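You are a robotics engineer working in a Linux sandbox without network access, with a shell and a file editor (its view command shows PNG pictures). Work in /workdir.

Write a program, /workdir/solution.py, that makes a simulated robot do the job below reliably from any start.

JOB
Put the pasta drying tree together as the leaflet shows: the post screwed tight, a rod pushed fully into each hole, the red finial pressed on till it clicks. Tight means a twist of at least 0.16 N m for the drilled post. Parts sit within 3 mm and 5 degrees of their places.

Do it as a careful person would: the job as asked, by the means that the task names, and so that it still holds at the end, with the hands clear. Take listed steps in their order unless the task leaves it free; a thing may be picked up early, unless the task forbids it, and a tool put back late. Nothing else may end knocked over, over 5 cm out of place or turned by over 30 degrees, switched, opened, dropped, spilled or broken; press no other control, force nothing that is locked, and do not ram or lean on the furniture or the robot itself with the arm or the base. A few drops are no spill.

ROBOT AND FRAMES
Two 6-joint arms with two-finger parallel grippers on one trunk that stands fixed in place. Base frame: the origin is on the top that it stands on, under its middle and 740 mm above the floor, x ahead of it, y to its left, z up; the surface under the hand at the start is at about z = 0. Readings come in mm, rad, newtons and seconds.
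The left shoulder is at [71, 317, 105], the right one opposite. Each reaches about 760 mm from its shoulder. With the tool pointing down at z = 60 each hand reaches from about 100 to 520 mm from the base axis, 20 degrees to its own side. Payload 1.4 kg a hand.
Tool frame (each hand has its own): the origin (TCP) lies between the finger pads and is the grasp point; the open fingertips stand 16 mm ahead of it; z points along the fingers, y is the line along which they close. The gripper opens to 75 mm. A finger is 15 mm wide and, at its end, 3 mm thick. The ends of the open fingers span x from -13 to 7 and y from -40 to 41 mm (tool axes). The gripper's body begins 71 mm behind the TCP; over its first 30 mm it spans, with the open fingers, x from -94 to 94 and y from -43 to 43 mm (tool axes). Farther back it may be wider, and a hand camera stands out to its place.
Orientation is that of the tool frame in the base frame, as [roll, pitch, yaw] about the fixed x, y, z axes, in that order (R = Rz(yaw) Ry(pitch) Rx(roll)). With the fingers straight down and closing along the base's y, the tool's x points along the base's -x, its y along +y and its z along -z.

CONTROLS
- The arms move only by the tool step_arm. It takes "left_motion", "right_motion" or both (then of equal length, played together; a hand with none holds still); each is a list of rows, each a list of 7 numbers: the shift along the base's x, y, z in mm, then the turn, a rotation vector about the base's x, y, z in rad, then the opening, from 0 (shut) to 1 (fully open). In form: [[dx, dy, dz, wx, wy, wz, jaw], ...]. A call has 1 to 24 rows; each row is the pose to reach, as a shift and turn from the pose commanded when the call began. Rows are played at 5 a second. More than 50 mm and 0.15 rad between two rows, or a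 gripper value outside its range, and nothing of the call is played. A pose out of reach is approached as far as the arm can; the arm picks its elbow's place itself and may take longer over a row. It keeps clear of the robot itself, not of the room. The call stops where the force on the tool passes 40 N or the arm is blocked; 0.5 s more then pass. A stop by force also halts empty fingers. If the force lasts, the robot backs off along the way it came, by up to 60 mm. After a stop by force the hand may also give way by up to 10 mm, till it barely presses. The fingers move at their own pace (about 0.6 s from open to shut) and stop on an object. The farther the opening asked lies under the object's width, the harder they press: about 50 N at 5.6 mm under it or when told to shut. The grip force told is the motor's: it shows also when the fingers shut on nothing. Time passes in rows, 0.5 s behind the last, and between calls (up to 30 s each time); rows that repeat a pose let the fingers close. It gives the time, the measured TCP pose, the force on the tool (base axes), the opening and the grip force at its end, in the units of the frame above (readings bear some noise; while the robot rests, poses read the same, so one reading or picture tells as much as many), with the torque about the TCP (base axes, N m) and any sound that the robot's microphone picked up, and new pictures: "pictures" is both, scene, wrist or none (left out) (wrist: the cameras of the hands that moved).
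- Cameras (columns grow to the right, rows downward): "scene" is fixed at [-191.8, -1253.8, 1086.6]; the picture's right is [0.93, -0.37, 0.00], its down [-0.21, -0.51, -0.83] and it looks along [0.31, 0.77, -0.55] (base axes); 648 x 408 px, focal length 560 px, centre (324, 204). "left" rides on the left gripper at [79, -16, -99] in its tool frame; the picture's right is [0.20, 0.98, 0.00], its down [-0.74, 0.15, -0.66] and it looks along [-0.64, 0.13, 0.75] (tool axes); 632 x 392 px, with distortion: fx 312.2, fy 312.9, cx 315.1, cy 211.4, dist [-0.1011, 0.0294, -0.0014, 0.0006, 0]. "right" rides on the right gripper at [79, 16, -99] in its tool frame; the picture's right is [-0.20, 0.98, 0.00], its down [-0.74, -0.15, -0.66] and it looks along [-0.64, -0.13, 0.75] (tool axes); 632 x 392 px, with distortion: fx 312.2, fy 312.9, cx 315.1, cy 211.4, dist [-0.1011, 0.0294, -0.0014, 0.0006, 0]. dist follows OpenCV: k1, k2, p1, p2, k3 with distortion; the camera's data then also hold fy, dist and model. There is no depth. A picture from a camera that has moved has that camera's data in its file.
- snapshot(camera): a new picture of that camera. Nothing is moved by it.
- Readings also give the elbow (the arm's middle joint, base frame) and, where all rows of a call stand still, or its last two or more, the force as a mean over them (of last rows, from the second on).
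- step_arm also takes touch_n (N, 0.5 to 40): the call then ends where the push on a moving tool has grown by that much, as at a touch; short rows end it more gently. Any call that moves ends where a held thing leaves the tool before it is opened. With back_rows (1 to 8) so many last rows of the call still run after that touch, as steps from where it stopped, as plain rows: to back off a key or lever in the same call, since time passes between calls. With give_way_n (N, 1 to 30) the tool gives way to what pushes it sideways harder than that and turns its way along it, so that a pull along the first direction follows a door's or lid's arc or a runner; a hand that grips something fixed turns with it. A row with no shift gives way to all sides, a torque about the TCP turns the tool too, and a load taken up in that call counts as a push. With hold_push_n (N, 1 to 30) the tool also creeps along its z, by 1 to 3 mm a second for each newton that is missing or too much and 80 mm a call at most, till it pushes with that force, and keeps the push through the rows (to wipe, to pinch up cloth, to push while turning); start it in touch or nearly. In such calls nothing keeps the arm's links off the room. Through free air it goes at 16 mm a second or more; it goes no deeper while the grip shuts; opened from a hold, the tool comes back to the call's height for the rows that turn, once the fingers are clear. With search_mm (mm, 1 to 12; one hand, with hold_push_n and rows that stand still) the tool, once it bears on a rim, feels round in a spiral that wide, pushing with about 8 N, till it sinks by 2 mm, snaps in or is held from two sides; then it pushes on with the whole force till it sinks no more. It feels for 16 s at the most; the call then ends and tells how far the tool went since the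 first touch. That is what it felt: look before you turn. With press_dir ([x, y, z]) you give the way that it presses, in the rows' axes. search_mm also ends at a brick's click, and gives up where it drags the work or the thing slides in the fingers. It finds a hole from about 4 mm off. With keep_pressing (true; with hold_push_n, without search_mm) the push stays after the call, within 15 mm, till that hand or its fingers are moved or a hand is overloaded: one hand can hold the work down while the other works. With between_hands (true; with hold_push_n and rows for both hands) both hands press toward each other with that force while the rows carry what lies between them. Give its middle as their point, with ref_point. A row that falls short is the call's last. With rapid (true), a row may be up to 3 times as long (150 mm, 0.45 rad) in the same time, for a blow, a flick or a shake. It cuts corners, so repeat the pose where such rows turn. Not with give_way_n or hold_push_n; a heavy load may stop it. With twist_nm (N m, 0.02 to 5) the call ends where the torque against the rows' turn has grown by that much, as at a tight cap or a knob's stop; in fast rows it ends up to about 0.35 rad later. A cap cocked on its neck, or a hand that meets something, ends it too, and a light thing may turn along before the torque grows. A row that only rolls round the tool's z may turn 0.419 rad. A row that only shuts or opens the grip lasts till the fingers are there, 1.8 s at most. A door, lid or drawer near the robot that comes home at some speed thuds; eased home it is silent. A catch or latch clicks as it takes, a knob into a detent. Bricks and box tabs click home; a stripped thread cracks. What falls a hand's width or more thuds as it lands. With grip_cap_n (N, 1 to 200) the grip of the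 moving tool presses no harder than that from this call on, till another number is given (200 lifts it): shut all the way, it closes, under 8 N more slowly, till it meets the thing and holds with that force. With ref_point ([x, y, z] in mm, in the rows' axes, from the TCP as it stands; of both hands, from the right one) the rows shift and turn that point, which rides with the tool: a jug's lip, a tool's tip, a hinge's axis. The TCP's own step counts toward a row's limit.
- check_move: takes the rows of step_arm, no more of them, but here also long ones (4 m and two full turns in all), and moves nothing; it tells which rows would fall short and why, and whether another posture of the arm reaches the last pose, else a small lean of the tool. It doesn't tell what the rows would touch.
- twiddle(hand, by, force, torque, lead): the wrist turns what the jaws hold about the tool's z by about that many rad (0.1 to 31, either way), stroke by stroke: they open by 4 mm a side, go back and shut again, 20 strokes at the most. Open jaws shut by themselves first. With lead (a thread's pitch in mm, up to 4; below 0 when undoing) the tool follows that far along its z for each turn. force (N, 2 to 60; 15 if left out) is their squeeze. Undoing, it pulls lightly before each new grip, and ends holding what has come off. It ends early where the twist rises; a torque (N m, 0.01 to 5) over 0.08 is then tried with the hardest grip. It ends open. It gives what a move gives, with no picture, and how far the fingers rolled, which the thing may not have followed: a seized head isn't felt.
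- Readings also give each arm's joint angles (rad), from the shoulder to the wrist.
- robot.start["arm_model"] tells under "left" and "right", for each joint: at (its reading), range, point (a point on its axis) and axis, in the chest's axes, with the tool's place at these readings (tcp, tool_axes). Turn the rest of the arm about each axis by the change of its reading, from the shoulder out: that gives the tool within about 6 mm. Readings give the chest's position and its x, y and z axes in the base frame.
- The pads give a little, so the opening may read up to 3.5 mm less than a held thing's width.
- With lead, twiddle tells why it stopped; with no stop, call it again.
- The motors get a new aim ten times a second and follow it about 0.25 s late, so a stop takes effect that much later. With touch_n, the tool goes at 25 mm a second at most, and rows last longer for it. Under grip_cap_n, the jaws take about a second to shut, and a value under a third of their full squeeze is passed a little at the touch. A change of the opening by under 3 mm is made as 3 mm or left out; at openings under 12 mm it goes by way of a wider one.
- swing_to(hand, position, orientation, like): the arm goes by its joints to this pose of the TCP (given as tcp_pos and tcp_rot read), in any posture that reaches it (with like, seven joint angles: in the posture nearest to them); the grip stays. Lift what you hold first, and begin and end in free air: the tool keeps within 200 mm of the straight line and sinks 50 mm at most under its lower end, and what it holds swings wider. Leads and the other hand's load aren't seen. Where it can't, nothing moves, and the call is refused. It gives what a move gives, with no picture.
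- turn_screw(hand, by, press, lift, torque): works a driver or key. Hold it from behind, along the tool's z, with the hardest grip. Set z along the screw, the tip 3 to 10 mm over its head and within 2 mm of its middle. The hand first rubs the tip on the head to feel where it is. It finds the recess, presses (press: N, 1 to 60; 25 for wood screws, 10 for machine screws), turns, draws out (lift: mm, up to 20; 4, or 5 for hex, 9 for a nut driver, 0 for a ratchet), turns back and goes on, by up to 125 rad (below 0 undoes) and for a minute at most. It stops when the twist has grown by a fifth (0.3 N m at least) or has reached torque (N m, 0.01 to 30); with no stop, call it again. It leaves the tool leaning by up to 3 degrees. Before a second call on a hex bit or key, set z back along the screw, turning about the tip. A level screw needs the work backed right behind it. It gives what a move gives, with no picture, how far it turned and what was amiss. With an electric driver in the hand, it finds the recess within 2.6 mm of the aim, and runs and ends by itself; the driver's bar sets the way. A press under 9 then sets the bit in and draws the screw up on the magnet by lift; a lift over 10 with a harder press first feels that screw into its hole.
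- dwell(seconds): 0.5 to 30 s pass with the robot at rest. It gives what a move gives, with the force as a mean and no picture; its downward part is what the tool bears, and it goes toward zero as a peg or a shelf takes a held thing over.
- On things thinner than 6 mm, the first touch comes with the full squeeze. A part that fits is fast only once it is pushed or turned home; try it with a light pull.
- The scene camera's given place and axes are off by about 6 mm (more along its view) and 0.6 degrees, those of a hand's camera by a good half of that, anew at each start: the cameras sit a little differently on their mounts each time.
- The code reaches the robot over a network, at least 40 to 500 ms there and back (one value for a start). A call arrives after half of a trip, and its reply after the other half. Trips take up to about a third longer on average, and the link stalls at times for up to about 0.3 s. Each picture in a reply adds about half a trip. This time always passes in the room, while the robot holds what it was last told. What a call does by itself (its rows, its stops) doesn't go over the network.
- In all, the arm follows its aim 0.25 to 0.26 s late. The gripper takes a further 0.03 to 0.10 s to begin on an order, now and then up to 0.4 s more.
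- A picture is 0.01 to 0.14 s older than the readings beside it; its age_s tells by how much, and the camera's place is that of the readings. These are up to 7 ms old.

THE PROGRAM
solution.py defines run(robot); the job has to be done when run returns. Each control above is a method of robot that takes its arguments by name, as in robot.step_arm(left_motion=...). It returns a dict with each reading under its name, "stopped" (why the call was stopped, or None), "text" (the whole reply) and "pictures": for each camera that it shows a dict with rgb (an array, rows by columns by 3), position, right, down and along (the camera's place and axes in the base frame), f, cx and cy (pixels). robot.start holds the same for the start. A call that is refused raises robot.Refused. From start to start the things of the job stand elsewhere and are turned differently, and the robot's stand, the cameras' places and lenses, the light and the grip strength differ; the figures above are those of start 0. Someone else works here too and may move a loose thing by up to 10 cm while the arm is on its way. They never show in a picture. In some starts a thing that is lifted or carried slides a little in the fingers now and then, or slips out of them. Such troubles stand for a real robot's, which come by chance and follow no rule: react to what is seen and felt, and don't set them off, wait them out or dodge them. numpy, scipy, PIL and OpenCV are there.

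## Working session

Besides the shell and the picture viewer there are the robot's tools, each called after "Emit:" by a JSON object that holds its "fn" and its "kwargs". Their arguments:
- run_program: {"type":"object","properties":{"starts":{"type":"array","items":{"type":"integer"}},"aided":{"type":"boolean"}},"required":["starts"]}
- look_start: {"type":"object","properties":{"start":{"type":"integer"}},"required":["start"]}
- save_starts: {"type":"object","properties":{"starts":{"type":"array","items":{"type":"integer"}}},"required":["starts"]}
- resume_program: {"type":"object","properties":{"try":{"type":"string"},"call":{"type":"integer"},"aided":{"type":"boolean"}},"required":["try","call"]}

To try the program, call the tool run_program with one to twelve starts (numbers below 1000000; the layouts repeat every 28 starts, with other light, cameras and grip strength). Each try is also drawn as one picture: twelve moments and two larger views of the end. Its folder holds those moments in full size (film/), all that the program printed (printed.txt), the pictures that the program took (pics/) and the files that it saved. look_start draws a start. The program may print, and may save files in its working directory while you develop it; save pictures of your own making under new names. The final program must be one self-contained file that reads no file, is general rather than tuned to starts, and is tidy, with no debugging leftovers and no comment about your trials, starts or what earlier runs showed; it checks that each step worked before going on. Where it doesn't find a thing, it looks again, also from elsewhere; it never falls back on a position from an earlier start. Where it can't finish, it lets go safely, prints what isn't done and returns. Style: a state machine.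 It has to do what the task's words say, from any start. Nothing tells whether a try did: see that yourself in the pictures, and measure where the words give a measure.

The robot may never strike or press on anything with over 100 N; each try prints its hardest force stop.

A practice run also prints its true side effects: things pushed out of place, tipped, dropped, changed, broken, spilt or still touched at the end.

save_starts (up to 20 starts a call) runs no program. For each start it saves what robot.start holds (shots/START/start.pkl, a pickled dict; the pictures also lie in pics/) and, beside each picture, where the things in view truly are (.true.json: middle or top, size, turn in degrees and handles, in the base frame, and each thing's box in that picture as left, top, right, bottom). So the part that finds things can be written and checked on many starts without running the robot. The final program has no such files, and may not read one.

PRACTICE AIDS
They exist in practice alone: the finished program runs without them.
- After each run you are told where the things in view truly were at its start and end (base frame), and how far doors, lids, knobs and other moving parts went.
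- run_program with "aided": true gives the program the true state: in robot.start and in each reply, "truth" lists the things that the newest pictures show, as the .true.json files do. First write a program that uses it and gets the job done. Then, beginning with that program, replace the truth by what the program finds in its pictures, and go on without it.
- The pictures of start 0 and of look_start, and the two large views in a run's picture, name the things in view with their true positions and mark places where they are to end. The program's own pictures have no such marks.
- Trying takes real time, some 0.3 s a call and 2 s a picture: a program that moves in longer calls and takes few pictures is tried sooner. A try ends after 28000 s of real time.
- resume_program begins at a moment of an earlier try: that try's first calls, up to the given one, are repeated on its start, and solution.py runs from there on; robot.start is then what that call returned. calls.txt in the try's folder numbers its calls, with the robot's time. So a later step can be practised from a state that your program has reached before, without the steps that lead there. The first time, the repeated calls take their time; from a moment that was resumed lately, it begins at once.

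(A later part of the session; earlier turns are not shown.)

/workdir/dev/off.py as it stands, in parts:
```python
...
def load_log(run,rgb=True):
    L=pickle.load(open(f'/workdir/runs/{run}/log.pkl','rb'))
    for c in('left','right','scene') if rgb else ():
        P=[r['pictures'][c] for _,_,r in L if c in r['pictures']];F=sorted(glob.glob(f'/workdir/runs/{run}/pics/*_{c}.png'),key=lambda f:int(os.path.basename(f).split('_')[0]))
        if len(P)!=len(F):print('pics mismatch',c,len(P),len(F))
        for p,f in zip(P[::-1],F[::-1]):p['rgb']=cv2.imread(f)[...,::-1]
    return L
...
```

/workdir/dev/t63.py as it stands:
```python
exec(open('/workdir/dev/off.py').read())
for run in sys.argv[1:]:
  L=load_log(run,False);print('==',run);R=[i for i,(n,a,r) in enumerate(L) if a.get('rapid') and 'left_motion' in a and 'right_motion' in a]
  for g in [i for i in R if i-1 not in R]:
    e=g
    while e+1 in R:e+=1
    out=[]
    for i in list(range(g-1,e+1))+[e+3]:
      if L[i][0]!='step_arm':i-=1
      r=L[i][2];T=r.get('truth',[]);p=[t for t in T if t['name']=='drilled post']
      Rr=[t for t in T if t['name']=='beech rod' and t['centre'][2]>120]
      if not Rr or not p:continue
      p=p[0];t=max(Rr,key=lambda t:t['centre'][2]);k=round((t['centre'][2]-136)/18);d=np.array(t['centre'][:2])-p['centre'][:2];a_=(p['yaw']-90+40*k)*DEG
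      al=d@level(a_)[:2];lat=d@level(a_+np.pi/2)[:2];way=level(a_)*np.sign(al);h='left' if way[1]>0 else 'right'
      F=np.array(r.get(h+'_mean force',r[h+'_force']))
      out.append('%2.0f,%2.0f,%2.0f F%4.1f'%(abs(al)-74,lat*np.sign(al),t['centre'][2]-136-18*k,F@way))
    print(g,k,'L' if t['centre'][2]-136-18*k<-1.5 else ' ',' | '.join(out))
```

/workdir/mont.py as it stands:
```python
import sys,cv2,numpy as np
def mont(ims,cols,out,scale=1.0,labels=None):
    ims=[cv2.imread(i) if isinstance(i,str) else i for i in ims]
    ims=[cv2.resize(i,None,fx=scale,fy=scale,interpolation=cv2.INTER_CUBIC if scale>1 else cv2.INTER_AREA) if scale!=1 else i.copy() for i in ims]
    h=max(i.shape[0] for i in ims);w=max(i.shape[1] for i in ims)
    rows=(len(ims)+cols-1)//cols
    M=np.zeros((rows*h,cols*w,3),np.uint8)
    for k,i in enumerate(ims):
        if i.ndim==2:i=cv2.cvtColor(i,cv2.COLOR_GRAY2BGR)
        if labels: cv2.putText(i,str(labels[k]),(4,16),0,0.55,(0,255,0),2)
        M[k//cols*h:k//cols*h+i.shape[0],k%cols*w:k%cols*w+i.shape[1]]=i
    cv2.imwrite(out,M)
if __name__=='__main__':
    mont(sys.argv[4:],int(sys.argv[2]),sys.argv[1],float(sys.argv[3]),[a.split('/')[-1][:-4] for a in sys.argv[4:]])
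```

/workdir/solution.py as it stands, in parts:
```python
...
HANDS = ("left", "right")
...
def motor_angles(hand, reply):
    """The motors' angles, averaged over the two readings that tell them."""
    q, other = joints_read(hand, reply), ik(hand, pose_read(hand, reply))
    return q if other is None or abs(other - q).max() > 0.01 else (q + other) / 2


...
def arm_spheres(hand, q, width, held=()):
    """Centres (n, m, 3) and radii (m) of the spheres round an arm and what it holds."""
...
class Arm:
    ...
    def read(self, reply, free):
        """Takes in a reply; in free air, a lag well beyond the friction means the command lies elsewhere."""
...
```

```bash
cd /workdir; python3 dev/t63.py 044_start50 044_start44 2>&1 | cut -c1-220; for r in 50 44; do grep -h "push \|TROUBLE\|  rod " runs/044_start$r/out.txt | sed 's/ H \[.*//; s/needed.*proud//' | cut -c1-150 ; done
```

```text
== 044_start50
282 0   29,-1,-1 F 5.2 | 26,-1, 0 F 4.0 | 20,-2, 0 F 6.5 | 14,-2, 0 F 8.5 |  7,-2, 0 F 7.4 |  4,-1, 0 F13.8 |  0,-1, 0 F15.6 |  0,-1, 0 F22.5 |  0,-1, 0 F26.8 |  0,-1, 0 F-1.7
335 1   29,-1, 0 F 4.8 | 24, 0, 0 F 1.5 | 18,-0, 0 F 3.5 |  8, 0, 0 F 4.8 |  5, 0, 0 F 8.0 | -0,-0, 0 F13.7 | -0,-0, 0 F19.7 | -0,-0, 0 F22.8 | -0,-0, 0 F-4.5
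387 2   28, 2, 0 F 4.2 | 25, 3, 1 F 4.0 | 20, 2, 1 F 2.8 | 12, 1, 1 F 3.8 |  1,-0, 1 F 5.7 |  1, 1, 1 F12.5 |  1, 1, 1 F18.6 |  1, 1, 1 F21.2 |  1, 1, 1 F-4.1
416 2    0, 2, 0 F 4.1 |  0, 2, 0 F 8.9 |  0, 2,-1 F11.7 |  0, 2,-1 F14.4 | -0, 3, 0 F16.0 | -0, 3, 0 F20.8 | -0, 3, 0 F24.0 | -0, 3, 0 F25.6 | -0, 3, 0 F27.9 | -0, 2, 0 F-2.1
475 3   28,-1, 0 F 6.1 | 26,-1, 0 F 5.6 | 19, 1, 0 F 4.3 | 10,-1, 1 F 4.7 |  6,-0, 1 F 9.9 |  1, 1, 1 F13.5 |  0, 2, 1 F23.4 | -1, 2, 1 F26.2 | -1, 0, 1 F-2.4
540 4   28, 1, 0 F 3.6 | 27, 1, 0 F 5.0 | 21, 1, 0 F 2.5 | 13, 0, 0 F 4.3 |  5,-0, 1 F 2.7 |  1, 1, 1 F 7.1 |  0, 0, 1 F14.2 | -1, 0, 1 F17.9 |  0, 1, 1 F22.0 |  0, 0, 0 F-2.5
610 5   27, 2, 1 F 5.1 | 28, 1, 0 F 2.5 | 27, 2, 0 F 8.4 | 22, 1, 1 F 3.7 | 15, 2, 1 F 4.5 |  9, 2, 1 F 3.7 |  6, 3, 1 F 9.6 |  1, 2, 1 F12.1 |  1, 2, 1 F19.7 |  1, 3, 1 F23.4 |  1, 3, 1 F-1.9
678 6   29, 2, 0 F 2.7 | 28,-0, 0 F 5.1 | 27, 0, 0 F 7.6 | 28, 1, 0 F11.9 | 25,-0, 0 F 9.4 | 20,-1, 0 F10.5 | 12,-1, 1 F 8.6 | 11, 1, 1 F10.9 |  8, 1, 0 F14.7 |  6, 0, 0 F16.7 |  1,-1, 1 F14.4 |  1, 2, 1 F16.9 |  1, 2, 0
750 7   28, 1, 0 F 3.2 | 28, 0,-1 F 3.0 | 26, 1,-2 F 4.3 | 21, 0,-1 F 6.1 | 15, 2,-1 F 5.1 | 12, 4,-1 F 7.6 | 11, 4,-1 F11.0 |  7, 2,-1 F12.1 |  3, 2, 0 F15.8 |  2, 3,-1 F18.1 |  2, 3,-1 F21.2 |  2, 3, 0 F21.3 |  2, 3, 0
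813 8   28,-2, 1 F 5.9 | 27,-1, 0 F 6.1 | 23,-2, 0 F 3.7 | 17,-0, 0 F 5.0 |  9,-0, 1 F 5.6 |  8, 1, 1 F10.1 |  4, 0, 1 F11.6 |  2, 0, 0 F16.0 |  1, 0, 0 F21.0 |  2, 1, 0 F23.2 |  1, 1, 0 F22.9 |  1,-0, 0 F22.9 | -0, 0, 0
== 044_start44
245 0 L 28,-4,-1 F 1.8 | 19,-4, 0 F-0.1 | 13,-1, 0 F-0.4 |  2,-2, 1 F 0.2 |  0,-1, 1 F 6.7 |  0,-1, 1 F12.8 |  0,-1, 1 F15.9 | -0,-3,-2 F-2.3
296 1   28,-1, 0 F 2.4 | 27,-2, 0 F 5.8 | 27,-0, 0 F 8.7 | 24, 0, 0 F 8.7 | 18,-2, 0 F 8.7 | 12,-1, 1 F 8.8 | 10, 1, 1 F15.7 |  5, 1, 1 F17.1 | -1, 2, 1 F21.3 | -1, 2, 1 F26.9 |  0, 2, 1 F27.8 |  0, 2, 1 F-2.0
350 2   28,-2, 1 F 5.0 | 27,-2, 0 F 7.3 | 22,-2, 0 F 5.1 | 16,-4, 1 F 6.1 |  8,-3, 1 F 6.4 |  5,-3, 1 F10.8 |  2,-2, 1 F14.1 |  1,-2, 1 F20.1 | -0,-1, 1 F24.7 |  1,-1, 1 F26.3 | -0,-1, 1 F-3.7
417 3   29, 1,-1 F 3.0 | 27, 2, 0 F 5.6 | 20,-2, 0 F 3.6 | 13,-1, 0 F 2.8 |  7,-0, 0 F 2.7 |  5, 0, 0 F 8.5 |  1,-2, 0 F13.5 |  1,-2, 0 F17.7 |  1,-2, 0 F22.3 |  1,-2, 0 F-3.5
478 4   28,-0, 0 F 3.1 | 27,-0, 0 F 5.2 | 22,-0, 0 F 4.0 | 15,-1, 1 F 5.6 | 10,-0, 1 F 3.8 |  8,-0, 1 F12.7 |  4,-0, 1 F12.9 |  1,-1, 1 F19.7 |  2,-1, 1 F23.4 |  1,-1, 1 F26.6 |  1,-1, 1 F-4.2
546 5   27,-3, 1 F14.2 | 27,-4, 1 F 6.9 | 25,-4, 1 F 8.9 | 21,-2, 1 F 6.9 | 16,-3, 1 F 7.2 | 10,-4, 2 F 7.1 |  8,-3, 1 F17.8 |  7,-3, 1 F20.6 |  1,-2, 1 F16.6 |  1,-2, 1 F22.0 |  1,-2, 1 F23.4 |  1,-2, 0 F-4.3
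609 6   28,-2,-1 F 4.9 | 28,-3,-1 F 7.3 | 27,-4,-2 F10.1 | 25,-4,-2 F 7.4 | 18,-5,-1 F 7.3 | 13,-3, 0 F 9.3 | 10,-2, 0 F17.0 |  8,-2, 0 F19.4 |  7,-2,-1 F22.1 |  5,-3,-1 F22.3 |  2,-2,-1 F21.3 |  1,-2, 0 F24.8 |  1,-2, 0
673 7   30,-2,-2 F 3.5 | 28,-3,-1 F 5.7 | 25,-2,-1 F 7.9 | 23,-3,-1 F 5.6 | 18,-2,-1 F 8.7 | 13,-2, 0 F 9.3 | 11,-2, 0 F15.9 |  9,-1, 0 F17.0 |  5,-1, 0 F16.5 |  2,-1, 0 F17.8 |  3,-1, 0 F21.2 |  2,-1, 0 F21.4 |  1,-2, 0
738 8   28,-3, 0 F 5.2 | 27,-3, 0 F 7.6 | 27,-3, 0 F 9.1 | 23,-3, 0 F 7.3 | 17,-1, 1 F 8.3 | 11, 0, 1 F 8.6 |  7, 1, 1 F11.0 |  5, 1, 1 F15.1 |  2, 2, 1 F19.9 |  2, 1, 1 F25.6 |  1, 1, 1 F24.0 |  2, 2, 1 F-3.5
  push 8:5 11:10 14:17 14:24 17=27 20=31 23=31 26=31
  rod 295 0  [0.7 1.3] 0.9 [np.float64(0.1)]
  push 8:8 11:14 14:23 14=28 17=32 20=32 23=32
  rod 347 1  [0.  1.1] 0.9 [np.float64(-0.3)]
  push 8:6 11:12 14:19 17:29 17=32 20=31 23=31
  rod 406 2  [0.8 5.6 3.3] 0.7 [np.float64(0.5)]
  TROUBLE 406 the rod stands out []
  push 8=27 11:28 14=28 17:28 20=29 23=28 26=28 29=28
  rod 435 2  [3.7 1.5 1.7] 1.3 [np.float64(0.5)]
  push 8:7 11:14 14:22 14=28 17=33 20=33 23=34
  rod 489 3  [0.  1.7] 0.4 [np.float64(-0.6)]
  push 8:5 11:10 14:19 14:27 14=31 17=32 20=32 23=32
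  rod 554 4  [0.  1.4] 0.9 [np.float64(0.2)]
  push 8:4 11:5 14:11 17:18 17:24 20=28 23=32 26=32 29=33
  rod 624 5  [0.  0.1] 0.9 [np.float64(0.7)]
  push 8:5 11:5 14:6 17:8 20:14 23:23 23=25 26=27 29=29 32=33 35=33 38=33
  rod 695 6  [0.  0.2] 0.9 [np.float64(0.3)]
  push 8:6 11:7 14:12 17:20 17=22 20=24 23=28 26=33 29=33 32=34 35=34 38=34
  rod 767 7  [ 0.  -1.6] 0.9 [np.float64(-0.6)]
  push 8:4 11:9 14:15 17:23 17=26 20=29 23=32 26=32 29=33 32=33 35=33
  rod 829 8  [0.  0.5] 0.9 [np.float64(-0.3)]
  push 8:14 8:19 11:30 11=33 14=33 17=33
  rod 256 0  [0.  0.5] 0.9 [np.float64(0.0)]
  push 8:5 11:5 14:8 17:16 17:22 20=24 23=28 26=34 29=35 32=35
  rod 311 1  [ 0.  -0.3] 0.9 [np.float64(0.3)]
  push 8:3 11:9 14:16 17:24 17=26 20=29 23=31 26=31 29=31
  rod 364 2  [ 1.1 -0. ] 0.9 [np.float64(-0.2)]
  push 8:4 11:11 11:18 11:24 14=27 17=31 20=32 23=31
  rod 430 3  [0.7 1.1] 0.9 [np.float64(-0.3)]
  push 8:4 11:9 14:17 14:22 17=24 20=28 23=31 26=32 29=32
  rod 492 4  [0.1 0.8] 0.9 [np.float64(0.5)]
  push 8:4 11:6 14:10 17:16 20:22 23=24 26=25 29:32(6) 32=32(7) 35=32(7)
  rod 563 5  [0.4 5.  1.6] 0.4 [np.float64(0.0)]
  push 8:4 11:5 14:8 17:15 20:21 23=23 26=26 29=27 32=29 35=32 38=33(5) 38=34
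  rod 626 6  [ 0.  -0.8] 0.9 [np.float64(0.0)]
  push 8:6 11:8 14:12 17:16 20:22 23=23 26=26 29=29 32=32 35=33 38=33
  rod 689 7  [ 0.  -1.2] 0.9 [np.float64(-0.1)]
  push 8:4 11:6 14:10 17:16 20:24 20=28 23=30 26=33 29=34(4) 32=34(5)
  rod 753 8  [ 0.  -1.1] 0.9 [np.float64(0.0)]
```

```bash
cd /workdir; cat src/f_world.py; grep "stroke\|screwed" runs/044_start12/out.txt | cut -c1-200; ls runs/044_start12 runs/044_start12/film
```

```text
# ------------------------------------------------------------- planning moves

LOW_THINGS = 45.0
JOINT_COST = np.array([2.0, 2, 1.5, 1.3, 1.3, 1.2])


def clutter_spheres(points, heights):
    """Spheres round the clusters of spots that stand higher than the parts on the table."""
    points = points[(heights > LOW_THINGS + 25) & (norm(points[:, :2], axis=1) < 1000)]
    points = points[(cdist(points, points) < 35).sum(1) > 2]
    kept = points[np.unique(np.round(points / 35), axis=0, return_index=True)[1]]
    return np.c_[kept, np.full(len(kept), 28.0)]


class World:
    """The table and what stands on it, for keeping the arms clear of them and of each other."""

    def __init__(self, rig):
        self.rig, self.arms = rig, rig.arms
        self.up, self.base = EZ, np.zeros(3)
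        self.things = {}
        self.clutter = NOTHING
        self.random = np.random.default_rng(0)

    def height(self, points):
        return (points - self.base) @ self.up

    def body(self, hand, q, width, held):
        """An arm as spheres that the other one keeps off, its links by a wider berth than its tool."""
        centres, radii = arm_spheres(hand, q, width, held)
        return np.c_[centres[0], radii + 10 * (np.arange(len(radii)) < FOREARM_MIDDLE)]

    def gaps(self, hand, qs, width=None, held=None, other=None, touch=(), floor=LOW_THINGS, things=None):
        """The least clearance of each posture. The fingers and their load may meet the things named in touch."""
        arm = self.arms[hand]
        centres, radii = arm_spheres(hand, qs, arm.width if width is None else width, arm.held if held is None else held)
        gaps = self.height(centres) - floor
        if "table" in touch:
            gaps[:, FIRST_FINGER_BALL:] = 1e3
        for name, capsules in (self.things if things is None else things).items():
            part = slice(FIRST_FINGER_BALL if name in touch else None)
            gaps[:, part] = np.minimum(gaps[:, part], capsule_gaps(centres[:, part], capsules))
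        gaps = np.minimum(gaps, capsule_gaps(centres, FIXTURES[:2]))
        tool = centres[:, FIRST_TOOL_BALL:]
        own = norm(tool[:, :, None] - centres[:, None, :FOREARM_MIDDLE], axis=-1) - radii[:FOREARM_MIDDLE]
        gaps[:, FIRST_TOOL_BALL:] = np.min([gaps[:, FIRST_TOOL_BALL:], capsule_gaps(tool, FIXTURES[2:]), own.min(-1)], 0)
        mate = self.arms[OTHER[hand]]
        balls = np.vstack([self.clutter, self.body(mate.hand, mate.q, mate.width, mate.held) if other is None else other])
        if len(balls):
            gaps = np.minimum(gaps, (cdist(centres.reshape(-1, 3), balls[:, :3]) - balls[:, 3]).min(1).reshape(gaps.shape))
        return (gaps - radii).min(1)

    def route(self, hand, goal, attempts, margin=18.0, **allow):
        """A path of joint angles that keeps clear, or None. If need be, random branches grow from both ends till they meet."""
        ends = np.array([self.arms[hand].q, goal])
        tight = np.minimum(self.gaps(hand, ends, **allow) - 3, margin)
        if tight[1] < -6:
            return None

        def dense(a, b):
            return np.linspace(a, b, int(abs((b - a) * JOINT_COST).max() / 0.07) + 2)[1:]

        def free(qs):
            away = abs((qs[:, None] - ends) * JOINT_COST).max(2)
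            wrist = chain(hand, qs * [0, 1, 1, 1, 1, 1])[0][:, 4, 0] - ARM_BASE[hand][0]
            return (wrist > 55) & (self.gaps(hand, qs, **allow) > np.minimum((tight + 20 * away).min(1), margin))

        def nearest(branches, q):
            return branches[norm((np.array([branch[-1] for branch in branches]) - q) * JOINT_COST, axis=1).argmin()]

        def shortened(stops):
            qs, path = np.vstack([dense(a, b) for a, b in zip(stops, stops[1:])]), stops[:1]
            while len(qs):
                far = next((i for i in range(len(qs) - 1, 0, -3) if free(dense(path[-1], qs[i])).all()), 0)
                path, qs = path + list(dense(path[-1], qs[far])), qs[far + 1:]
            return np.array(path[1:])

        seeds = np.vstack([ends, np.c_[ends[:, :1], [HOME[1:]] * 2], ends - [0, 0.35, 0.3, 0, 0, 0]])
        sides, tip = [[[q]] for q in ends], goal
        for attempt in range(attempts):
            if tip is not None and free(dense(*(nearest(side, tip)[-1] for side in sides))).all():
                return shortened(nearest(sides[0], tip) + nearest(sides[1], tip)[::-1])
            target = self.random.normal(self.random.dirichlet(np.full(6, 0.3)) @ seeds, self.random.uniform(0, 0.2 + attempt ** 0.5 / 30))
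            target = np.clip(target, Q_LOW + [0.2, 0.3, 0.6, 0.15, 0.3, 0.15], Q_HIGH - [0.2, 0.3, 0.15, 0.15, 0.3, 0.15])
            branch = nearest(sides[attempt % 2], target)
            qs = dense(branch[-1], target)
            count = np.r_[free(qs), False].argmin()
            tip = qs[count * 3 // 4] if count > 1 else None
            if tip is not None:
                sides[attempt % 2].append(branch + [tip])
        return None

    def within(self, hand, T, q, spare):
        """Whether postures keep something to spare to every limit."""
        wrist = (T @ WRIST)[..., :2] - ARM_BASE[hand][:2]
        return (abs(q[..., 4]) < 1.41 - spare) & (q[..., 2] > 2 * spare - 1.1) & (norm(wrist, axis=-1) > 70) & \
            (slack(q) > spare) & (slack(q - self.arms[hand].model.offset) > spare)

    def reach(self, hand, T, spare=0.06, like=None):
        """Joint angles for a tool pose; None if it is out of reach."""
        q = ik(hand, T)
        return q if q is not None and self.within(hand, T, q, spare) and (like is None or abs(q - like).max() < 0.5) else None

    def straight(self, hand, A, B, about=(0, 0, 0), spare=0.02):
        """Joint angles that carry a point of the tool straight from pose A to pose B; None if out of reach."""
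        turn, a, b = rotvec(B[:3, :3] @ A[:3, :3].T), apply(A, about), apply(B, about)
        path = []
        for t in np.linspace(0, 1, int(max(norm(b - a) / 12, norm(turn) / 0.06)) + 2)[1:]:
            q = self.reach(hand, shifted(turned(A, rot(t * turn), a), t * (b - a)), spare, path[-1] if path else None)
            if q is None:
                return None
            path.append(q)

    def approach(self, hand, T, back, margin=5.0, spare=0.08, **allow):
        """Joint angles from a step back, given in tool axes, up to a pose; None unless they are in reach and clear."""
        path = []
        for t in (0, 1, 0.5):
            path.append(self.reach(hand, T @ pose(p=t * back), spare))
            if path[-1] is None:
                return None
        path = np.roll(path, -1, 0)
        return path if self.gaps(hand, path, **allow).min() > margin else None

    def strength(self, hand, q, way, point):
        """How hard a point of the tool can push this way, before the command lies too far off or out of range."""
        give = joint_torques(hand, q, way, point) / STIFFNESS
        shift, turn = np.split(jacobian(hand, q) @ give, 2)
        behind = shift - 80 * np.cross(turn, fk(hand, q)[:3, 2])
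        offset = self.arms[hand].model.offset
        room = np.where(give > 0, COMMAND_HIGH - q + np.minimum(offset, 0), q - COMMAND_LOW - np.maximum(offset, 0)) - 0.02
        return min(55 / norm(behind), 80 / norm(shift), (room / np.maximum(abs(give), 1e-9)).min())

    def screens(self, hand):
        """What may stand between a hand's camera and the work: the other arm."""
        arm = self.arms[OTHER[hand]]
        centres, radii = arm_spheres(arm.hand, arm.q, arm.width)
        return list(np.c_[centres[0], centres[0], radii])

    def viewpoint(self, hand, points, distance, dislike, touch=()):
        """A clear posture from which the camera sees the points; dislike rates the direction from them to it."""
        arm, count = self.arms[hand], 40000
        cameras = random_turns(self.random, count)
        out = -unit(np.einsum("nij,nj->ni", cameras[:, :3, :3], self.random.normal([0, -0.2, 1], [0.12, 0.08, 0], (count, 3))))
        far = 0.9 + self.random.exponential(0.3, count)
        cameras[:, :3, 3] = np.mean(points, 0) + out * distance * far[:, None]
        tools = cameras @ inv(arm.model.mount)
        qs = ik_all(hand, tools)
        cameras, out, far, qs = (a[self.within(hand, tools, qs, 0.1)] for a in (cameras, out, far, qs))
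        seen = (points - cameras[:, None, :3, 3]) @ cameras[:, :3, :3]
        x, y = abs(seen[..., 0] / seen[..., 2]), seen[..., 1] / seen[..., 2]
        cut_off, behind_fingers = (x > 0.85) | (abs(y + 0.24) > 0.39), (x > 0.17) & (y > -0.2)
        cost = np.maximum(8 * cut_off, 3 * behind_fingers).mean(-1)
        cost += np.array([dislike(o) for o in out]) + 2 * far + 0.25 * abs((qs - arm.q) * JOINT_COST).max(1)
        screens = self.screens(hand) + [c for name, capsules in self.things.items() if name not in touch for c in capsules]
        best, least = None, np.inf
        for i in np.argsort(cost):
            if cost[i] < least:
                total = cost[i] + 5 * hidden(cameras[i, :3, 3], points, screens).mean()
                if total < least and self.gaps(hand, qs[i], arm.width if arm.part else OPEN) > 22:
                    best, least = qs[i], total
        return best
  screwed 108.86 0.0 gap 2.99 ([250.0, 207.0, 20.0], 40.0) ([250.0, 207.0, 172.0], -127.0)
  screwed 217.72 0.0 gap 2.41 ([250.0, 208.0, 20.0], 38.0) ([250.0, 208.0, 172.0], 127.0)
  screwed 326.59 0.0 gap 2.23 ([250.0, 211.0, 20.0], 36.0) ([250.0, 211.0, 172.0], 21.0)
  screwed 435.45 0.0 gap -1.38 ([251.0, 213.0, 20.0], 35.0) ([251.0, 213.0, 171.0], -84.0)
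  TROUBLE 117 a move ended early (out of reach) [('screw_post', 2275), ('g', 2818), ('stroke', 2016), ('follow', 668), ('play', 653)]
runs/044_start12:
calls.txt
cp_117_recover.frz
cp_120_recover.frz
cp_123_recover.frz
cp_128_recover.frz
cp_131_recover.frz
cp_134_recover.frz
cp_137_recover.frz
cp_140_recover.frz
cp_143_recover.frz
cp_146_give_up.frz
cp_150_None.frz
cp_54_fetch_post.frz
cp_59_set_post.frz
cp_76_screw_post.frz
film
film.png
fits.pkl
log.pkl
out.txt
pics
printed.txt
solution.py

runs/044_start12/film:
00_0s.png
01_19s.png
02_36s.png
03_52s.png
04_91s.png
05_111s.png
06_136s.png
07_160s.png
08_192s.png
09_218s.png
10_256s.png
11_289s.png
```

View /workdir/runs/044_start12/film.png

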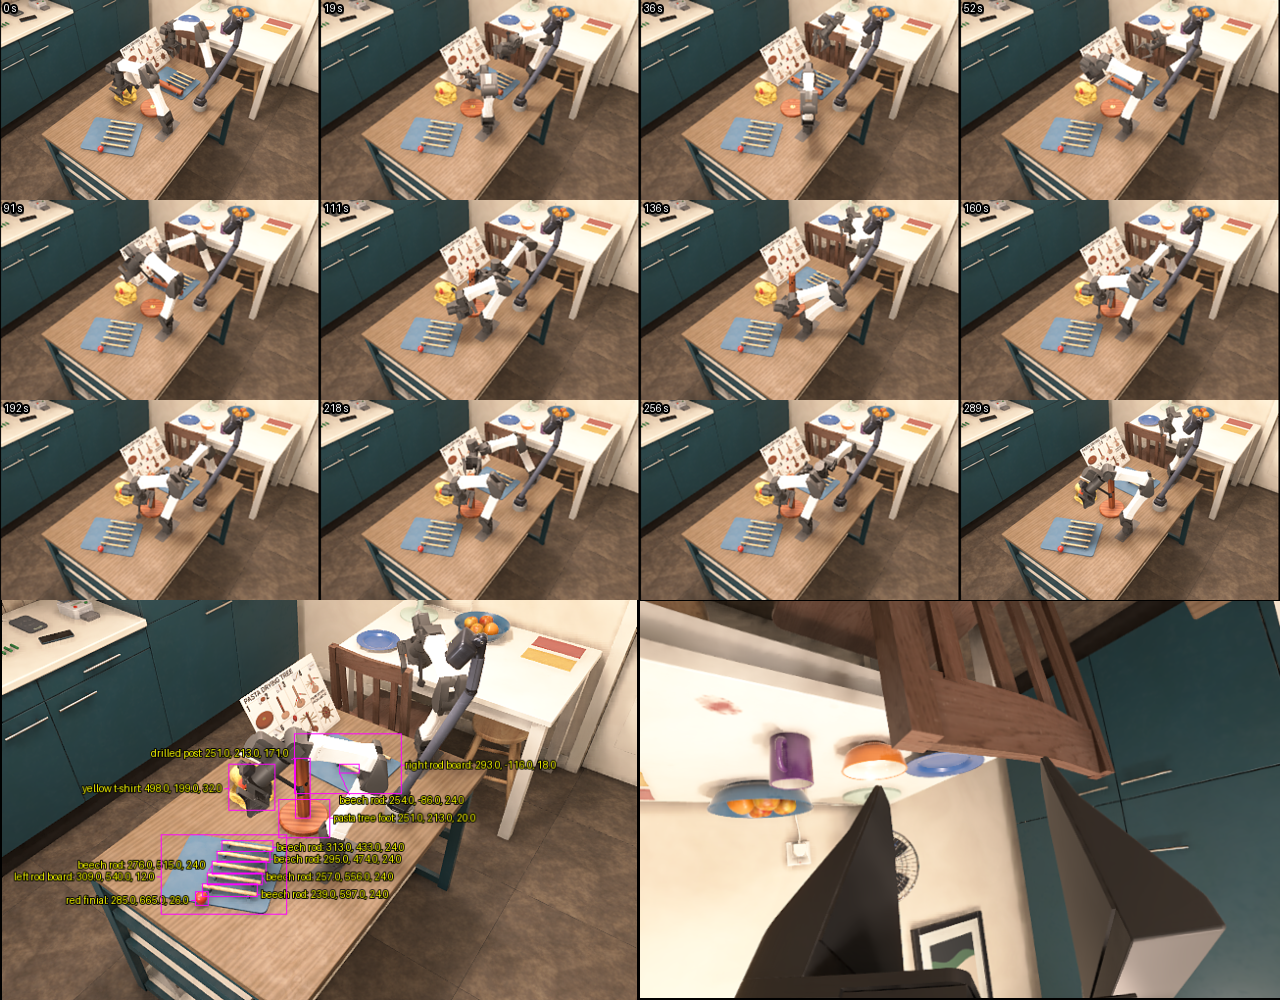

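```bash
cd /workdir; cat dev/off.py | head -60; cat > dev/t70.py <<'E'
exec(open('/workdir/dev/off.py').read())
import base64
src=open('runs/044_start12/solution.py').read();G={'__name__':'x'};exec(src,G)
L=load_log('044_start12',False)
class R: pass
r=R();r.start=L[0][2];r.Refused=Exception
J=G['thaw'](open('runs/044_start12/cp_117_recover.frz','rb').read(),r)
print({h:J.arms[h].model.offset for h in HANDS})
for i in list(range(76,135)):
    n,a,rep=L[i]
    if n!='step_arm':continue
    Q={h:motor_angles(h,rep) for h in HANDS};out=[]
    for true in (1,0):
        S={h:arm_spheres(h,Q[h]+true*J.arms[h].model.offset,rep[h+'_grip_width']) for h in HANDS}
        D=cdist(S['right'][0][0],S['left'][0][0])-S['right'][1][:,None]-S['left'][1]
        out.append('%.0f %s'%(D.min(),tuple(int(x) for x in np.unravel_index(D.argmin(),D.shape))))
    print(i,[k[0] for k in a if 'motion' in k],out,np.round(rep['right_tcp_pos']),np.round(rep['left_tcp_pos']))
E
python3 dev/t70.py
```

```text
import sys,glob,pickle,time,os
sys.path.insert(0,'/workdir')
exec(compile(''.join(open(f).read() for f in sorted(glob.glob('/workdir/src/[a-z]_*.py'))),'/workdir/dev/all.py','exec'))
open('/workdir/dev/all.py','w').write(''.join(open(f).read() for f in sorted(glob.glob('/workdir/src/[a-z]_*.py'))))
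from mont import mont
np.set_printoptions(precision=1,suppress=True,linewidth=170)
def load_log(run,rgb=True):
    L=pickle.load(open(f'/workdir/runs/{run}/log.pkl','rb'))
    for c in('left','right','scene') if rgb else ():
        P=[r['pictures'][c] for _,_,r in L if c in r['pictures']];F=sorted(glob.glob(f'/workdir/runs/{run}/pics/*_{c}.png'),key=lambda f:int(os.path.basename(f).split('_')[0]))
        if len(P)!=len(F):print('pics mismatch',c,len(P),len(F))
        for p,f in zip(P[::-1],F[::-1]):p['rgb']=cv2.imread(f)[...,::-1]
    return L
class Replay:
    Refused=RuntimeError
    def __init__(s,L):s.L=L;s.i=0;s.start=L[0][2]
    def __getattr__(s,k):
        def f(**a):
            s.i+=1;assert s.L[s.i][0]==k,(s.i,k,s.L[s.i][0]);return s.L[s.i][2]
        return f
def truth(L,upto=None):
    T={}
    for _,_,r in L[:upto]:
        for t in r.get('truth',[]):T[(t['name'],tuple(t.get('centre',[0])))]=t
    return list(T.values())
def show(v,pts=(),scale=1,crop=None,flip=True):
    im=cv2.resize(v.rgb[...,::-1],None,fx=scale,fy=scale,interpolation=cv2.INTER_CUBIC)
    for P,col in zip(pts,[(0,255,0),(255,0,255),(255,255,0),(0,255,255),(255,0,0)]*20):
        P=np.asarray(P);U=v.project(P) if P.shape[-1]==3 else P
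        for u in U.reshape(-1,2):cv2.circle(im,tuple(np.round(((u+.5)*scale-.5)*16).astype(int)),12,col,-1,cv2.LINE_AA,4)
    if crop is not None:
        c,w=crop;u=(v.project(c)*scale).astype(int);im=cv2.getRectSubPix(im,(w,w),(float(u[0]),float(u[1])))
    return np.ascontiguousarray(im[::-1,::-1]) if flip else im
def surveyed(run):
    f=f'/workdir/dev/cache_{run}.pkl';L=load_log(run)
    rig=Rig(Replay(L));shots=survey(rig);views=[s[3] for s in shots]
    if not os.path.exists(f):
        D=calibrate({h:a.model for h,a in rig.arms.items()},shots)[1];pickle.dump(([v.camera for v in views],D),open(f,'wb'))
    C,D=pickle.load(open(f,'rb'))
    for v,c in zip(views,C):v.place(c)
    return L,views,D
def align(A,B):
    A,B=np.array(A),np.array(B);R=Rotation.align_vectors(B-B.mean(0),A-A.mean(0))[0].as_matrix();return pose(R,B.mean(0)-R@A.mean(0))
exec(open('/workdir/dev/rec.py').read())
def kept(run,name):return thaw(open(glob.glob(f'/workdir/runs/{run}/*{name}.frz')[0],'rb').read())
def trace(run,h,a,b,cmd=None):
    L=load_log(run,False);C=pose_read(h,L[0][2]) if cmd is None else cmd
    for i,(n,A,r) in enumerate(L[:b+1]):
        if n!='step_arm':continue
        if h+'_motion' in A:m=np.array(A[h+'_motion'][-1]);C=pose(rot(m[3:6])@C[:3,:3],C[:3,3]+m[:3])
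        if i>=a:
            q=joints_read(h,r);tau=jacobian(h,q).T@np.r_[np.array(r[h+'_force'])/1000,r[h+'_ft_torque']]
            print(i,len(A.get(h+'_motion',[])),'q',(q*1000).round().astype(int),'lag',((ik(h,C)-q)*1000).round().astype(int),'tau/K',(-tau/STIFFNESS*1000).round().astype(int),r[h+'_grip_width'],extra(r))
def refine_dims(sets,outline,names,about=(0,0,0),bright=0.,spread=[2,2,2,.01,.01,.02],rounds=4):
    G=globals();items=[[v,T] for V,T in sets for v in V]
    for it in range(rounds):
        H=np.diag([1/(0.1 if 'STEP' in n or 'TILT' in n else 3.)**2 for n in names]);g=np.zeros(len(names));res=[]
        for v,T0 in items:
            v.doubt=0;f=fit([v],outline,T0,spread,(3,1.5,1),bright,about);T=f.T
            if f.count<20:continue
{'left': array([ 0.,  0., -0., -0., -0.,  0.]), 'right': array([ 0.,  0., -0., -0., -0.,  0.])}
76 ['r'] ['20 (50, 30)', '22 (52, 30)'] [258. 205. 175.] [236. 248. 109.]
77 ['r'] ['51 (44, 30)', '54 (48, 30)'] [241. 154. 169.] [236. 248. 109.]
78 ['r'] ['353 (4, 4)', '351 (4, 4)'] [ 243. -453.  260.] [236. 248. 108.]
79 ['l'] ['430 (4, 4)', '428 (4, 4)'] [ 243. -453.  260.] [240. 294. 102.]
81 ['r'] ['98 (31, 20)', '101 (31, 20)'] [286. 146. 256.] [240. 294. 102.]
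83 ['r'] ['45 (31, 19)', '48 (31, 19)'] [259. 193. 247.] [239. 294. 102.]
84 ['r'] ['47 (31, 19)', '49 (31, 19)'] [259. 194. 248.] [239. 294. 102.]
85 ['r'] ['38 (45, 18)', '37 (47, 18)'] [257. 199. 247.] [239. 294. 101.]
86 ['r'] ['37 (45, 18)', '36 (47, 18)'] [255. 201. 248.] [239. 294. 101.]
87 ['r'] ['27 (43, 18)', '27 (45, 18)'] [255. 201. 248.] [239. 294. 101.]
89 ['r'] ['46 (31, 20)', '48 (31, 20)'] [263. 194. 248.] [239. 294. 101.]
91 ['r'] ['42 (31, 20)', '44 (31, 20)'] [258. 197. 247.] [239. 294. 101.]
92 ['r'] ['43 (31, 19)', '45 (31, 19)'] [259. 198. 248.] [239. 294. 101.]
93 ['r'] ['36 (45, 18)', '35 (47, 18)'] [257. 202. 246.] [239. 294. 101.]
94 ['r'] ['35 (45, 18)', '34 (47, 18)'] [255. 203. 247.] [239. 294. 101.]
95 ['r'] ['27 (43, 18)', '26 (43, 19)'] [256. 204. 248.] [239. 293. 101.]
97 ['r'] ['44 (31, 20)', '46 (31, 20)'] [263. 196. 247.] [239. 293. 101.]
99 ['r'] ['40 (31, 20)', '42 (31, 20)'] [259. 199. 246.] [238. 293. 101.]
100 ['r'] ['41 (31, 19)', '43 (31, 19)'] [259. 200. 245.] [238. 293. 101.]
101 ['r'] ['34 (47, 18)', '33 (47, 18)'] [258. 203. 244.] [238. 293. 100.]
102 ['r'] ['33 (45, 18)', '33 (47, 18)'] [255. 204. 245.] [238. 293. 100.]
103 ['r'] ['25 (43, 18)', '24 (43, 19)'] [256. 205. 245.] [238. 293. 100.]
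105 ['r'] ['42 (31, 20)', '44 (31, 20)'] [263. 198. 247.] [238. 293. 100.]
107 ['r'] ['38 (31, 20)', '40 (31, 20)'] [260. 202. 246.] [238. 293. 100.]
108 ['r'] ['39 (31, 19)', '41 (31, 19)'] [260. 202. 246.] [238. 293. 100.]
109 ['r'] ['34 (43, 19)', '33 (47, 18)'] [259. 205. 245.] [238. 293. 100.]
110 ['r'] ['32 (45, 18)', '32 (47, 18)'] [256. 206. 246.] [238. 293. 100.]
111 ['r'] ['23 (43, 19)', '22 (43, 19)'] [256. 207. 244.] [238. 293. 100.]
113 ['r'] ['70 (31, 20)', '70 (31, 20)'] [263. 200. 286.] [238. 293. 100.]
115 ['r'] ['67 (31, 19)', '67 (31, 19)'] [259. 203. 286.] [238. 293. 100.]
116 ['r'] ['67 (31, 19)', '67 (31, 19)'] [259. 204. 286.] [238. 293. 100.]
117 ['r'] ['40 (12, 6)', '41 (12, 6)'] [260. 207. 284.] [238. 293. 100.]
118 ['r'] ['40 (12, 6)', '41 (12, 6)'] [260. 207. 284.] [238. 293. 100.]
119 ['r'] ['34 (12, 6)', '35 (12, 6)'] [260. 206. 270.] [238. 293. 100.]
120 ['r'] ['34 (12, 6)', '35 (12, 6)'] [260. 206. 270.] [238. 293. 100.]
121 ['r'] ['34 (12, 6)', '35 (12, 6)'] [260. 206. 269.] [238. 293. 100.]
122 ['r'] ['34 (12, 6)', '35 (12, 6)'] [260. 206. 269.] [238. 293. 100.]
123 ['r'] ['35 (12, 6)', '36 (12, 6)'] [253. 195. 270.] [238. 293. 100.]
124 ['r'] ['35 (12, 6)', '36 (12, 6)'] [253. 195. 270.] [238. 293. 100.]
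125 ['r'] ['35 (12, 6)', '36 (12, 6)'] [253. 195. 270.] [238. 293. 100.]
126 ['r'] ['32 (12, 5)', '35 (12, 5)'] [224. 192. 282.] [238. 293. 100.]
127 ['l'] ['32 (12, 5)', '35 (12, 5)'] [223. 192. 282.] [237. 291. 100.]
128 ['r'] ['32 (12, 5)', '35 (12, 5)'] [223. 192. 282.] [237. 291. 100.]
129 ['r'] ['32 (12, 5)', '34 (12, 5)'] [223. 192. 282.] [237. 291. 100.]
130 ['l'] ['32 (12, 5)', '34 (12, 5)'] [222. 193. 282.] [237. 291.  99.]
131 ['r'] ['32 (12, 5)', '34 (12, 5)'] [221. 193. 282.] [237. 291.  99.]
132 ['r'] ['32 (12, 5)', '34 (12, 5)'] [221. 193. 282.] [237. 291.  99.]
133 ['l'] ['32 (12, 5)', '34 (12, 5)'] [221. 193. 282.] [236. 291.  99.]
134 ['r'] ['32 (12, 5)', '34 (12, 5)'] [220. 193. 282.] [236. 291.  99.]
```

```bash
cd /workdir; cat > dev/t71.py <<'E'
exec(open('/workdir/dev/off.py').read())
np.set_printoptions(precision=2)
L=load_log('044_start12',False)
for i in (111,116,117,119,123,126,128,146,150):
    r=L[i][2];print(i,r['time'],{h:motor_angles(h,r) for h in HANDS},r['left_elbow'],r['right_elbow'],r['right_force'],r['left_force'])
r=L[123][2]
for h in HANDS:
    c,rad=arm_spheres(h,motor_angles(h,r),40);print(h);print(np.c_[c[0],rad][:22].round())
print(L[123][2]['text'][:1500])
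ims=[cv2.imread(f'runs/044_start12/film/{n}.png') for n in ('09_218s','10_256s')];print(ims[0].shape)
cv2.imwrite('/tmp/a.png',np.hstack([cv2.resize(i[:int(i.shape[0]*.75),int(i.shape[1]*.25):int(i.shape[1]*.8)],None,fx=2,fy=2,interpolation=cv2.INTER_CUBIC) for i in ims]))
E
python3 dev/t71.py | cut -c1-260; sed -n '/^def chain/,/^def fk/p' src/a_geom.py src/b_model.py; grep -n "LINKS\|ARM_BASE =" src/*.py | head
```

```text
111 212.8 {'left': array([ 0.28, -0.26,  0.6 ,  1.37, -0.59,  1.55]), 'right': array([ 1.48,  0.49, -0.23,  0.08, -1.19,  0.32])} [14.0, 287.2, 359.9] [73.0, -155.9, 338.1] [0.1, 4.9, 1.6] [1.1, 0.6, -0.3]
116 221.0 {'left': array([ 0.28, -0.26,  0.6 ,  1.37, -0.59,  1.55]), 'right': array([ 0.91,  0.48, -0.35,  0.14,  1.19, -0.23])} [14.0, 287.2, 359.9] [145.8, -187.9, 339.0] [-1.4, -2.7, -0.8] [-0.2, 0.5, -0.3]
117 225.8 {'left': array([ 0.28, -0.26,  0.6 ,  1.37, -0.59,  1.55]), 'right': array([ 1.47,  0.49, -0.39,  0.24, -1.15,  0.29])} [14.0, 287.2, 359.9] [74.9, -157.1, 338.0] [0.1, -9.9, 0.9] [1.3, 0.0, 0.1]
119 229.1 {'left': array([ 0.28, -0.26,  0.6 ,  1.37, -0.59,  1.56]), 'right': array([ 1.47,  0.5 , -0.38,  0.26, -1.16,  0.29])} [14.0, 287.2, 359.9] [75.0, -153.0, 336.0] [-0.6, -2.1, 0.9] [0.1, 0.4, 0.1]
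123 235.2 {'left': array([ 0.28, -0.26,  0.6 ,  1.37, -0.59,  1.56]), 'right': array([ 1.47,  0.49, -0.43,  0.45, -1.14,  0.39])} [14.0, 287.2, 359.9] [74.3, -156.1, 337.9] [3.3, -3.2, -2.9] [0.8, 0.2, 0.0]
126 239.7 {'left': array([ 0.28, -0.26,  0.6 ,  1.37, -0.59,  1.56]), 'right': array([ 1.53,  0.46, -0.44,  0.51, -1.16,  0.45])} [12.9, 287.0, 360.1] [65.0, -162.9, 342.1] [3.1, -5.6, -3.6] [0.0, -0.2, 0.2]
128 243.5 {'left': array([ 0.28, -0.26,  0.61,  1.37, -0.6 ,  1.55]), 'right': array([ 1.53,  0.46, -0.44,  0.52, -1.16,  0.45])} [12.9, 287.0, 360.1] [65.0, -163.9, 342.2] [2.4, -0.3, -0.4] [1.2, 1.2, 0.4]
146 276.5 {'left': array([ 0.27, -0.26,  0.6 ,  1.37, -0.59,  1.56]), 'right': array([ 1.54,  0.46, -0.44,  0.52, -1.17,  0.46])} [14.9, 286.8, 360.0] [64.0, -164.1, 342.0] [0.3, -0.7, 0.3] [-0.1, -0.4, -0.7]
150 289.3 {'left': array([ 0.69, -0.47,  0.15,  1.17,  0.02, -0.03]), 'right': array([-0.7 , -0.46,  0.16,  1.17,  0.  , -0.02])} [-15.9, 237.0, 341.0] [-13.9, -237.9, 342.0] [1.9, -0.1, 2.2] [0.3, -0.8, -2.2]
left
[[ 64. 301. 163.  48.]
 [ 52. 298. 211.  48.]
 [ 40. 294. 260.  48.]
 [ 27. 291. 308.  48.]
 [ 14. 287. 360.  48.]
 [ 42. 295. 413.  44.]
 [ 88. 308. 396.  44.]
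 [133. 321. 380.  44.]
 [178. 334. 363.  44.]
 [219. 346. 348.  44.]
 [255. 356. 334.  44.]
 [260. 358. 298.  44.]
 [304. 370. 252.  44.]
 [245. 353. 261.  42.]
 [247. 331. 228.  38.]
 [225. 298. 195.  29.]
 [248. 305. 192.  29.]
 [272. 313. 188.  29.]
 [232. 266. 218.  13.]
 [251. 272. 214.  13.]
 [270. 278. 211.  13.]
 [290. 284. 208.  13.]]
right
[[  65. -252.  158.   48.]
 [  67. -228.  202.   48.]
 [  69. -205.  246.   48.]
 [  72. -181.  290.   48.]
 [  74. -156.  338.   48.]
 [  75. -142.  397.   44.]
 [  80.  -93.  394.   44.]
 [  85.  -43.  391.   44.]
 [  90.    7.  388.   44.]
 [  94.   51.  385.   44.]
 [  98.   91.  383.   44.]
 [ 102.  126.  375.   44.]
 [ 107.  185.  401.   44.]
 [ 105.  155.  347.   42.]
 [ 142.  166.  339.   38.]
 [ 191.  155.  332.   29.]
 [ 184.  178.  330.   29.]
 [ 176.  202.  328.   29.]
 [ 200.  154.  370.   13.]
 [ 193.  174.  369.   13.]
 [ 188.  193.  367.   13.]
 [ 181.  213.  365.   13.]]
time: 235.2
left_tcp_pos: [237.9, 292.8, 100.0]
left_tcp_rot: [-2.962, 0.581, 1.964]
left_force: [0.8, 0.2, 0.0]
left_ft_torque: [0.12, 0.01, 0.01]
left_grip_width: 74.9
left_grip_force: 0.1
left_joint angles: [-0.281, -0.26, 0.0, 2.175, 1.37, 0.979, -1.557]
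left_elbow: [14.0, 287.2, 359.9]
right_tcp_pos: [253.1, 195.0, 270.0]
right_tcp_rot: [-2.777, 1.351, -2.485]
right_force: [3.3, -3.2, -2.9]
right_ft_torque: [0.09, -0.05, -0.02]
right_grip_width: 66.3
right_grip_force: 0.0
right_joint angles: [1.473, 0.492, 0.0, 1.138, 0.45, 2.71, 0.391]
right_elbow: [74.3, -156.1, 337.9]
right hand out of reach, approached as far as the arm can: row 4 (row 4: the arm would meet the other arm; short by 12.0 mm and 0.035 rad)
right joints allow a turn about the tool's z of: [1.571, 0.0]
the right forearm leant on something, up to 9 N
chest position: [-0.2, -0.1, 105.0]
chest axes: [[1.0, 0.0, 0.0], [0.0, 1.0, 0.0], [0.0, 0.0, 1.0]]
(400, 640, 3)
def chain(hand, q):
    """Joint origins (n, 7, 3) and link axes (n, 7, 3, 3); the last ones are the tool's."""
    q = np.atleast_2d(q)
    n = len(q)
    points, frames = np.empty((n, 7, 3)), np.empty((n, 7, 3, 3))
    points[:, 0] = ARM_BASE[hand]
    R = np.eye(3)
    cos, sin = np.cos(q), np.sin(q)
    for j, k in enumerate(JOINT_AXIS):
        a, b = (k + 1) % 3, (k + 2) % 3
        step = np.zeros((n, 3, 3))
        step[:, k, k] = 1
        step[:, a, a] = step[:, b, b] = cos[:, j]
        step[:, b, a], step[:, a, b] = sin[:, j], -sin[:, j]
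        R = R @ step
        frames[:, j] = R
        points[:, j + 1] = points[:, j] + R @ LINKS[j]
    frames[:, 6] = R @ TOOL_ZERO
    return points, frames


def fk(hand, q):
src/a_geom.py:136:ARM_BASE = {h: np.array([60.0, 300.0 * SIDE[h], 105.0]) for h in HANDS}
src/a_geom.py:138:LINKS = np.array([[20, 0, 0], [0, 0, 264], [245, 0, 60], [74, 0, 0], [0, 0, 0], [166.3, 0, -44]])
src/a_geom.py:162:        points[:, j + 1] = points[:, j] + R @ LINKS[j]
```

View /tmp/a.png

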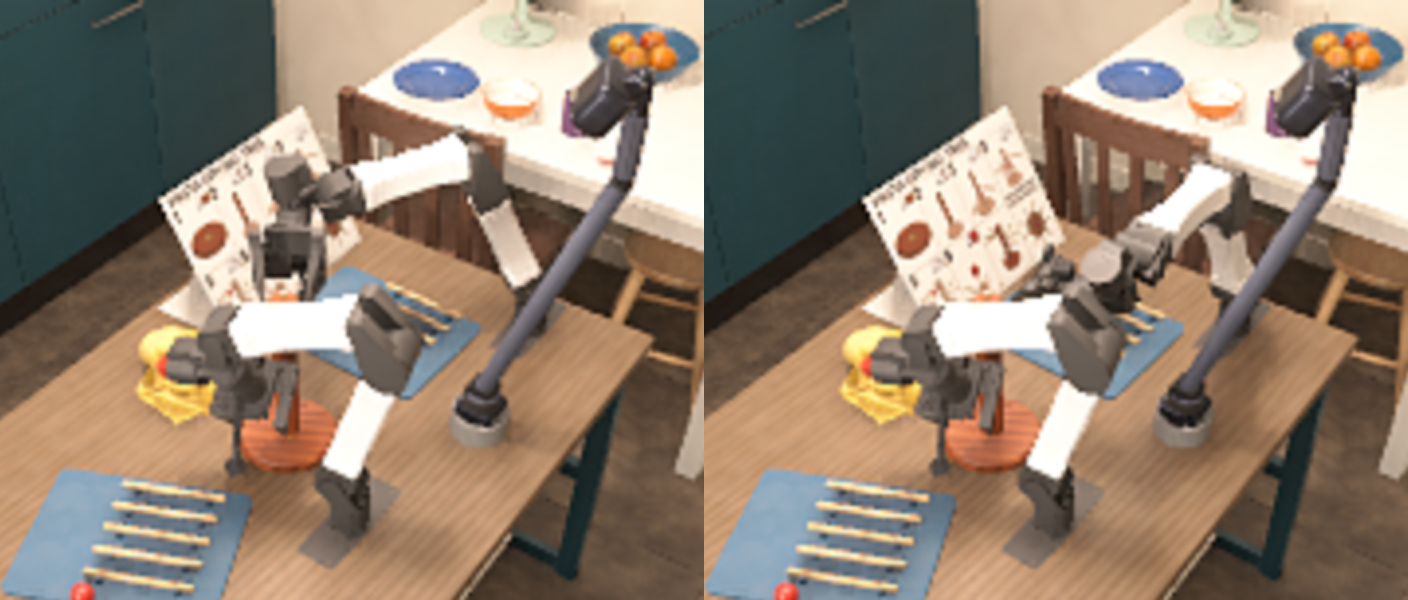

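```bash
cd /workdir; cat > dev/t72.py <<'E'
exec(open('/workdir/dev/off.py').read())
ev=[];best=collections.defaultdict(list)
for f in sorted(glob.glob('runs/*/log.pkl')):
    run=f.split('/')[1]
    try:L=load_log(run,False)
    except Exception:continue
    for i,(n,a,rep) in enumerate(L):
        if n!='step_arm' or 'left_joint angles' not in rep:continue
        S={h:arm_spheres(h,motor_angles(h,rep),rep[h+'_grip_width']) for h in HANDS}
        D=cdist(S['right'][0][0],S['left'][0][0])-S['right'][1][:,None]-S['left'][1]
        ll=D[:15,:15];lt=np.minimum(D[:15,15:],D[15:,:15].T)
        u=lambda M:tuple(int(x) for x in np.unravel_index(M.argmin(),M.shape))
        t=rep['text']
        if 'would meet' in t or 'leant' in t:
            if run!='044_start12' or i<125:print(run,i,'ll %.0f'%ll.min(),u(ll),'lt %.0f'%lt.min(),u(lt),'tt %.0f'%D[15:,15:].min(),[l[-90:] for l in t.split('\n') if 'would meet' in l or 'leant' in l])
        elif run!='044_start12':
            best['ll'].append((ll.min().round(),run,i,u(ll)));best['lt'].append((lt.min().round(),run,i,u(lt)))
for k in best:
    seen=set();print(k)
    for x in sorted(best[k]):
        if (x[1]) not in seen and len(seen)<14:seen.add(x[1]);print('  ',x)
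E
python3 dev/t72.py | cut -c1-260
```

```text
Traceback (most recent call last):
  File "/workdir/dev/t72.py", line 7, in <module>
    for i,(n,a,rep) in enumerate(L):
          ^^^^^^^^^
ValueError: too many values to unpack (expected 3)
```

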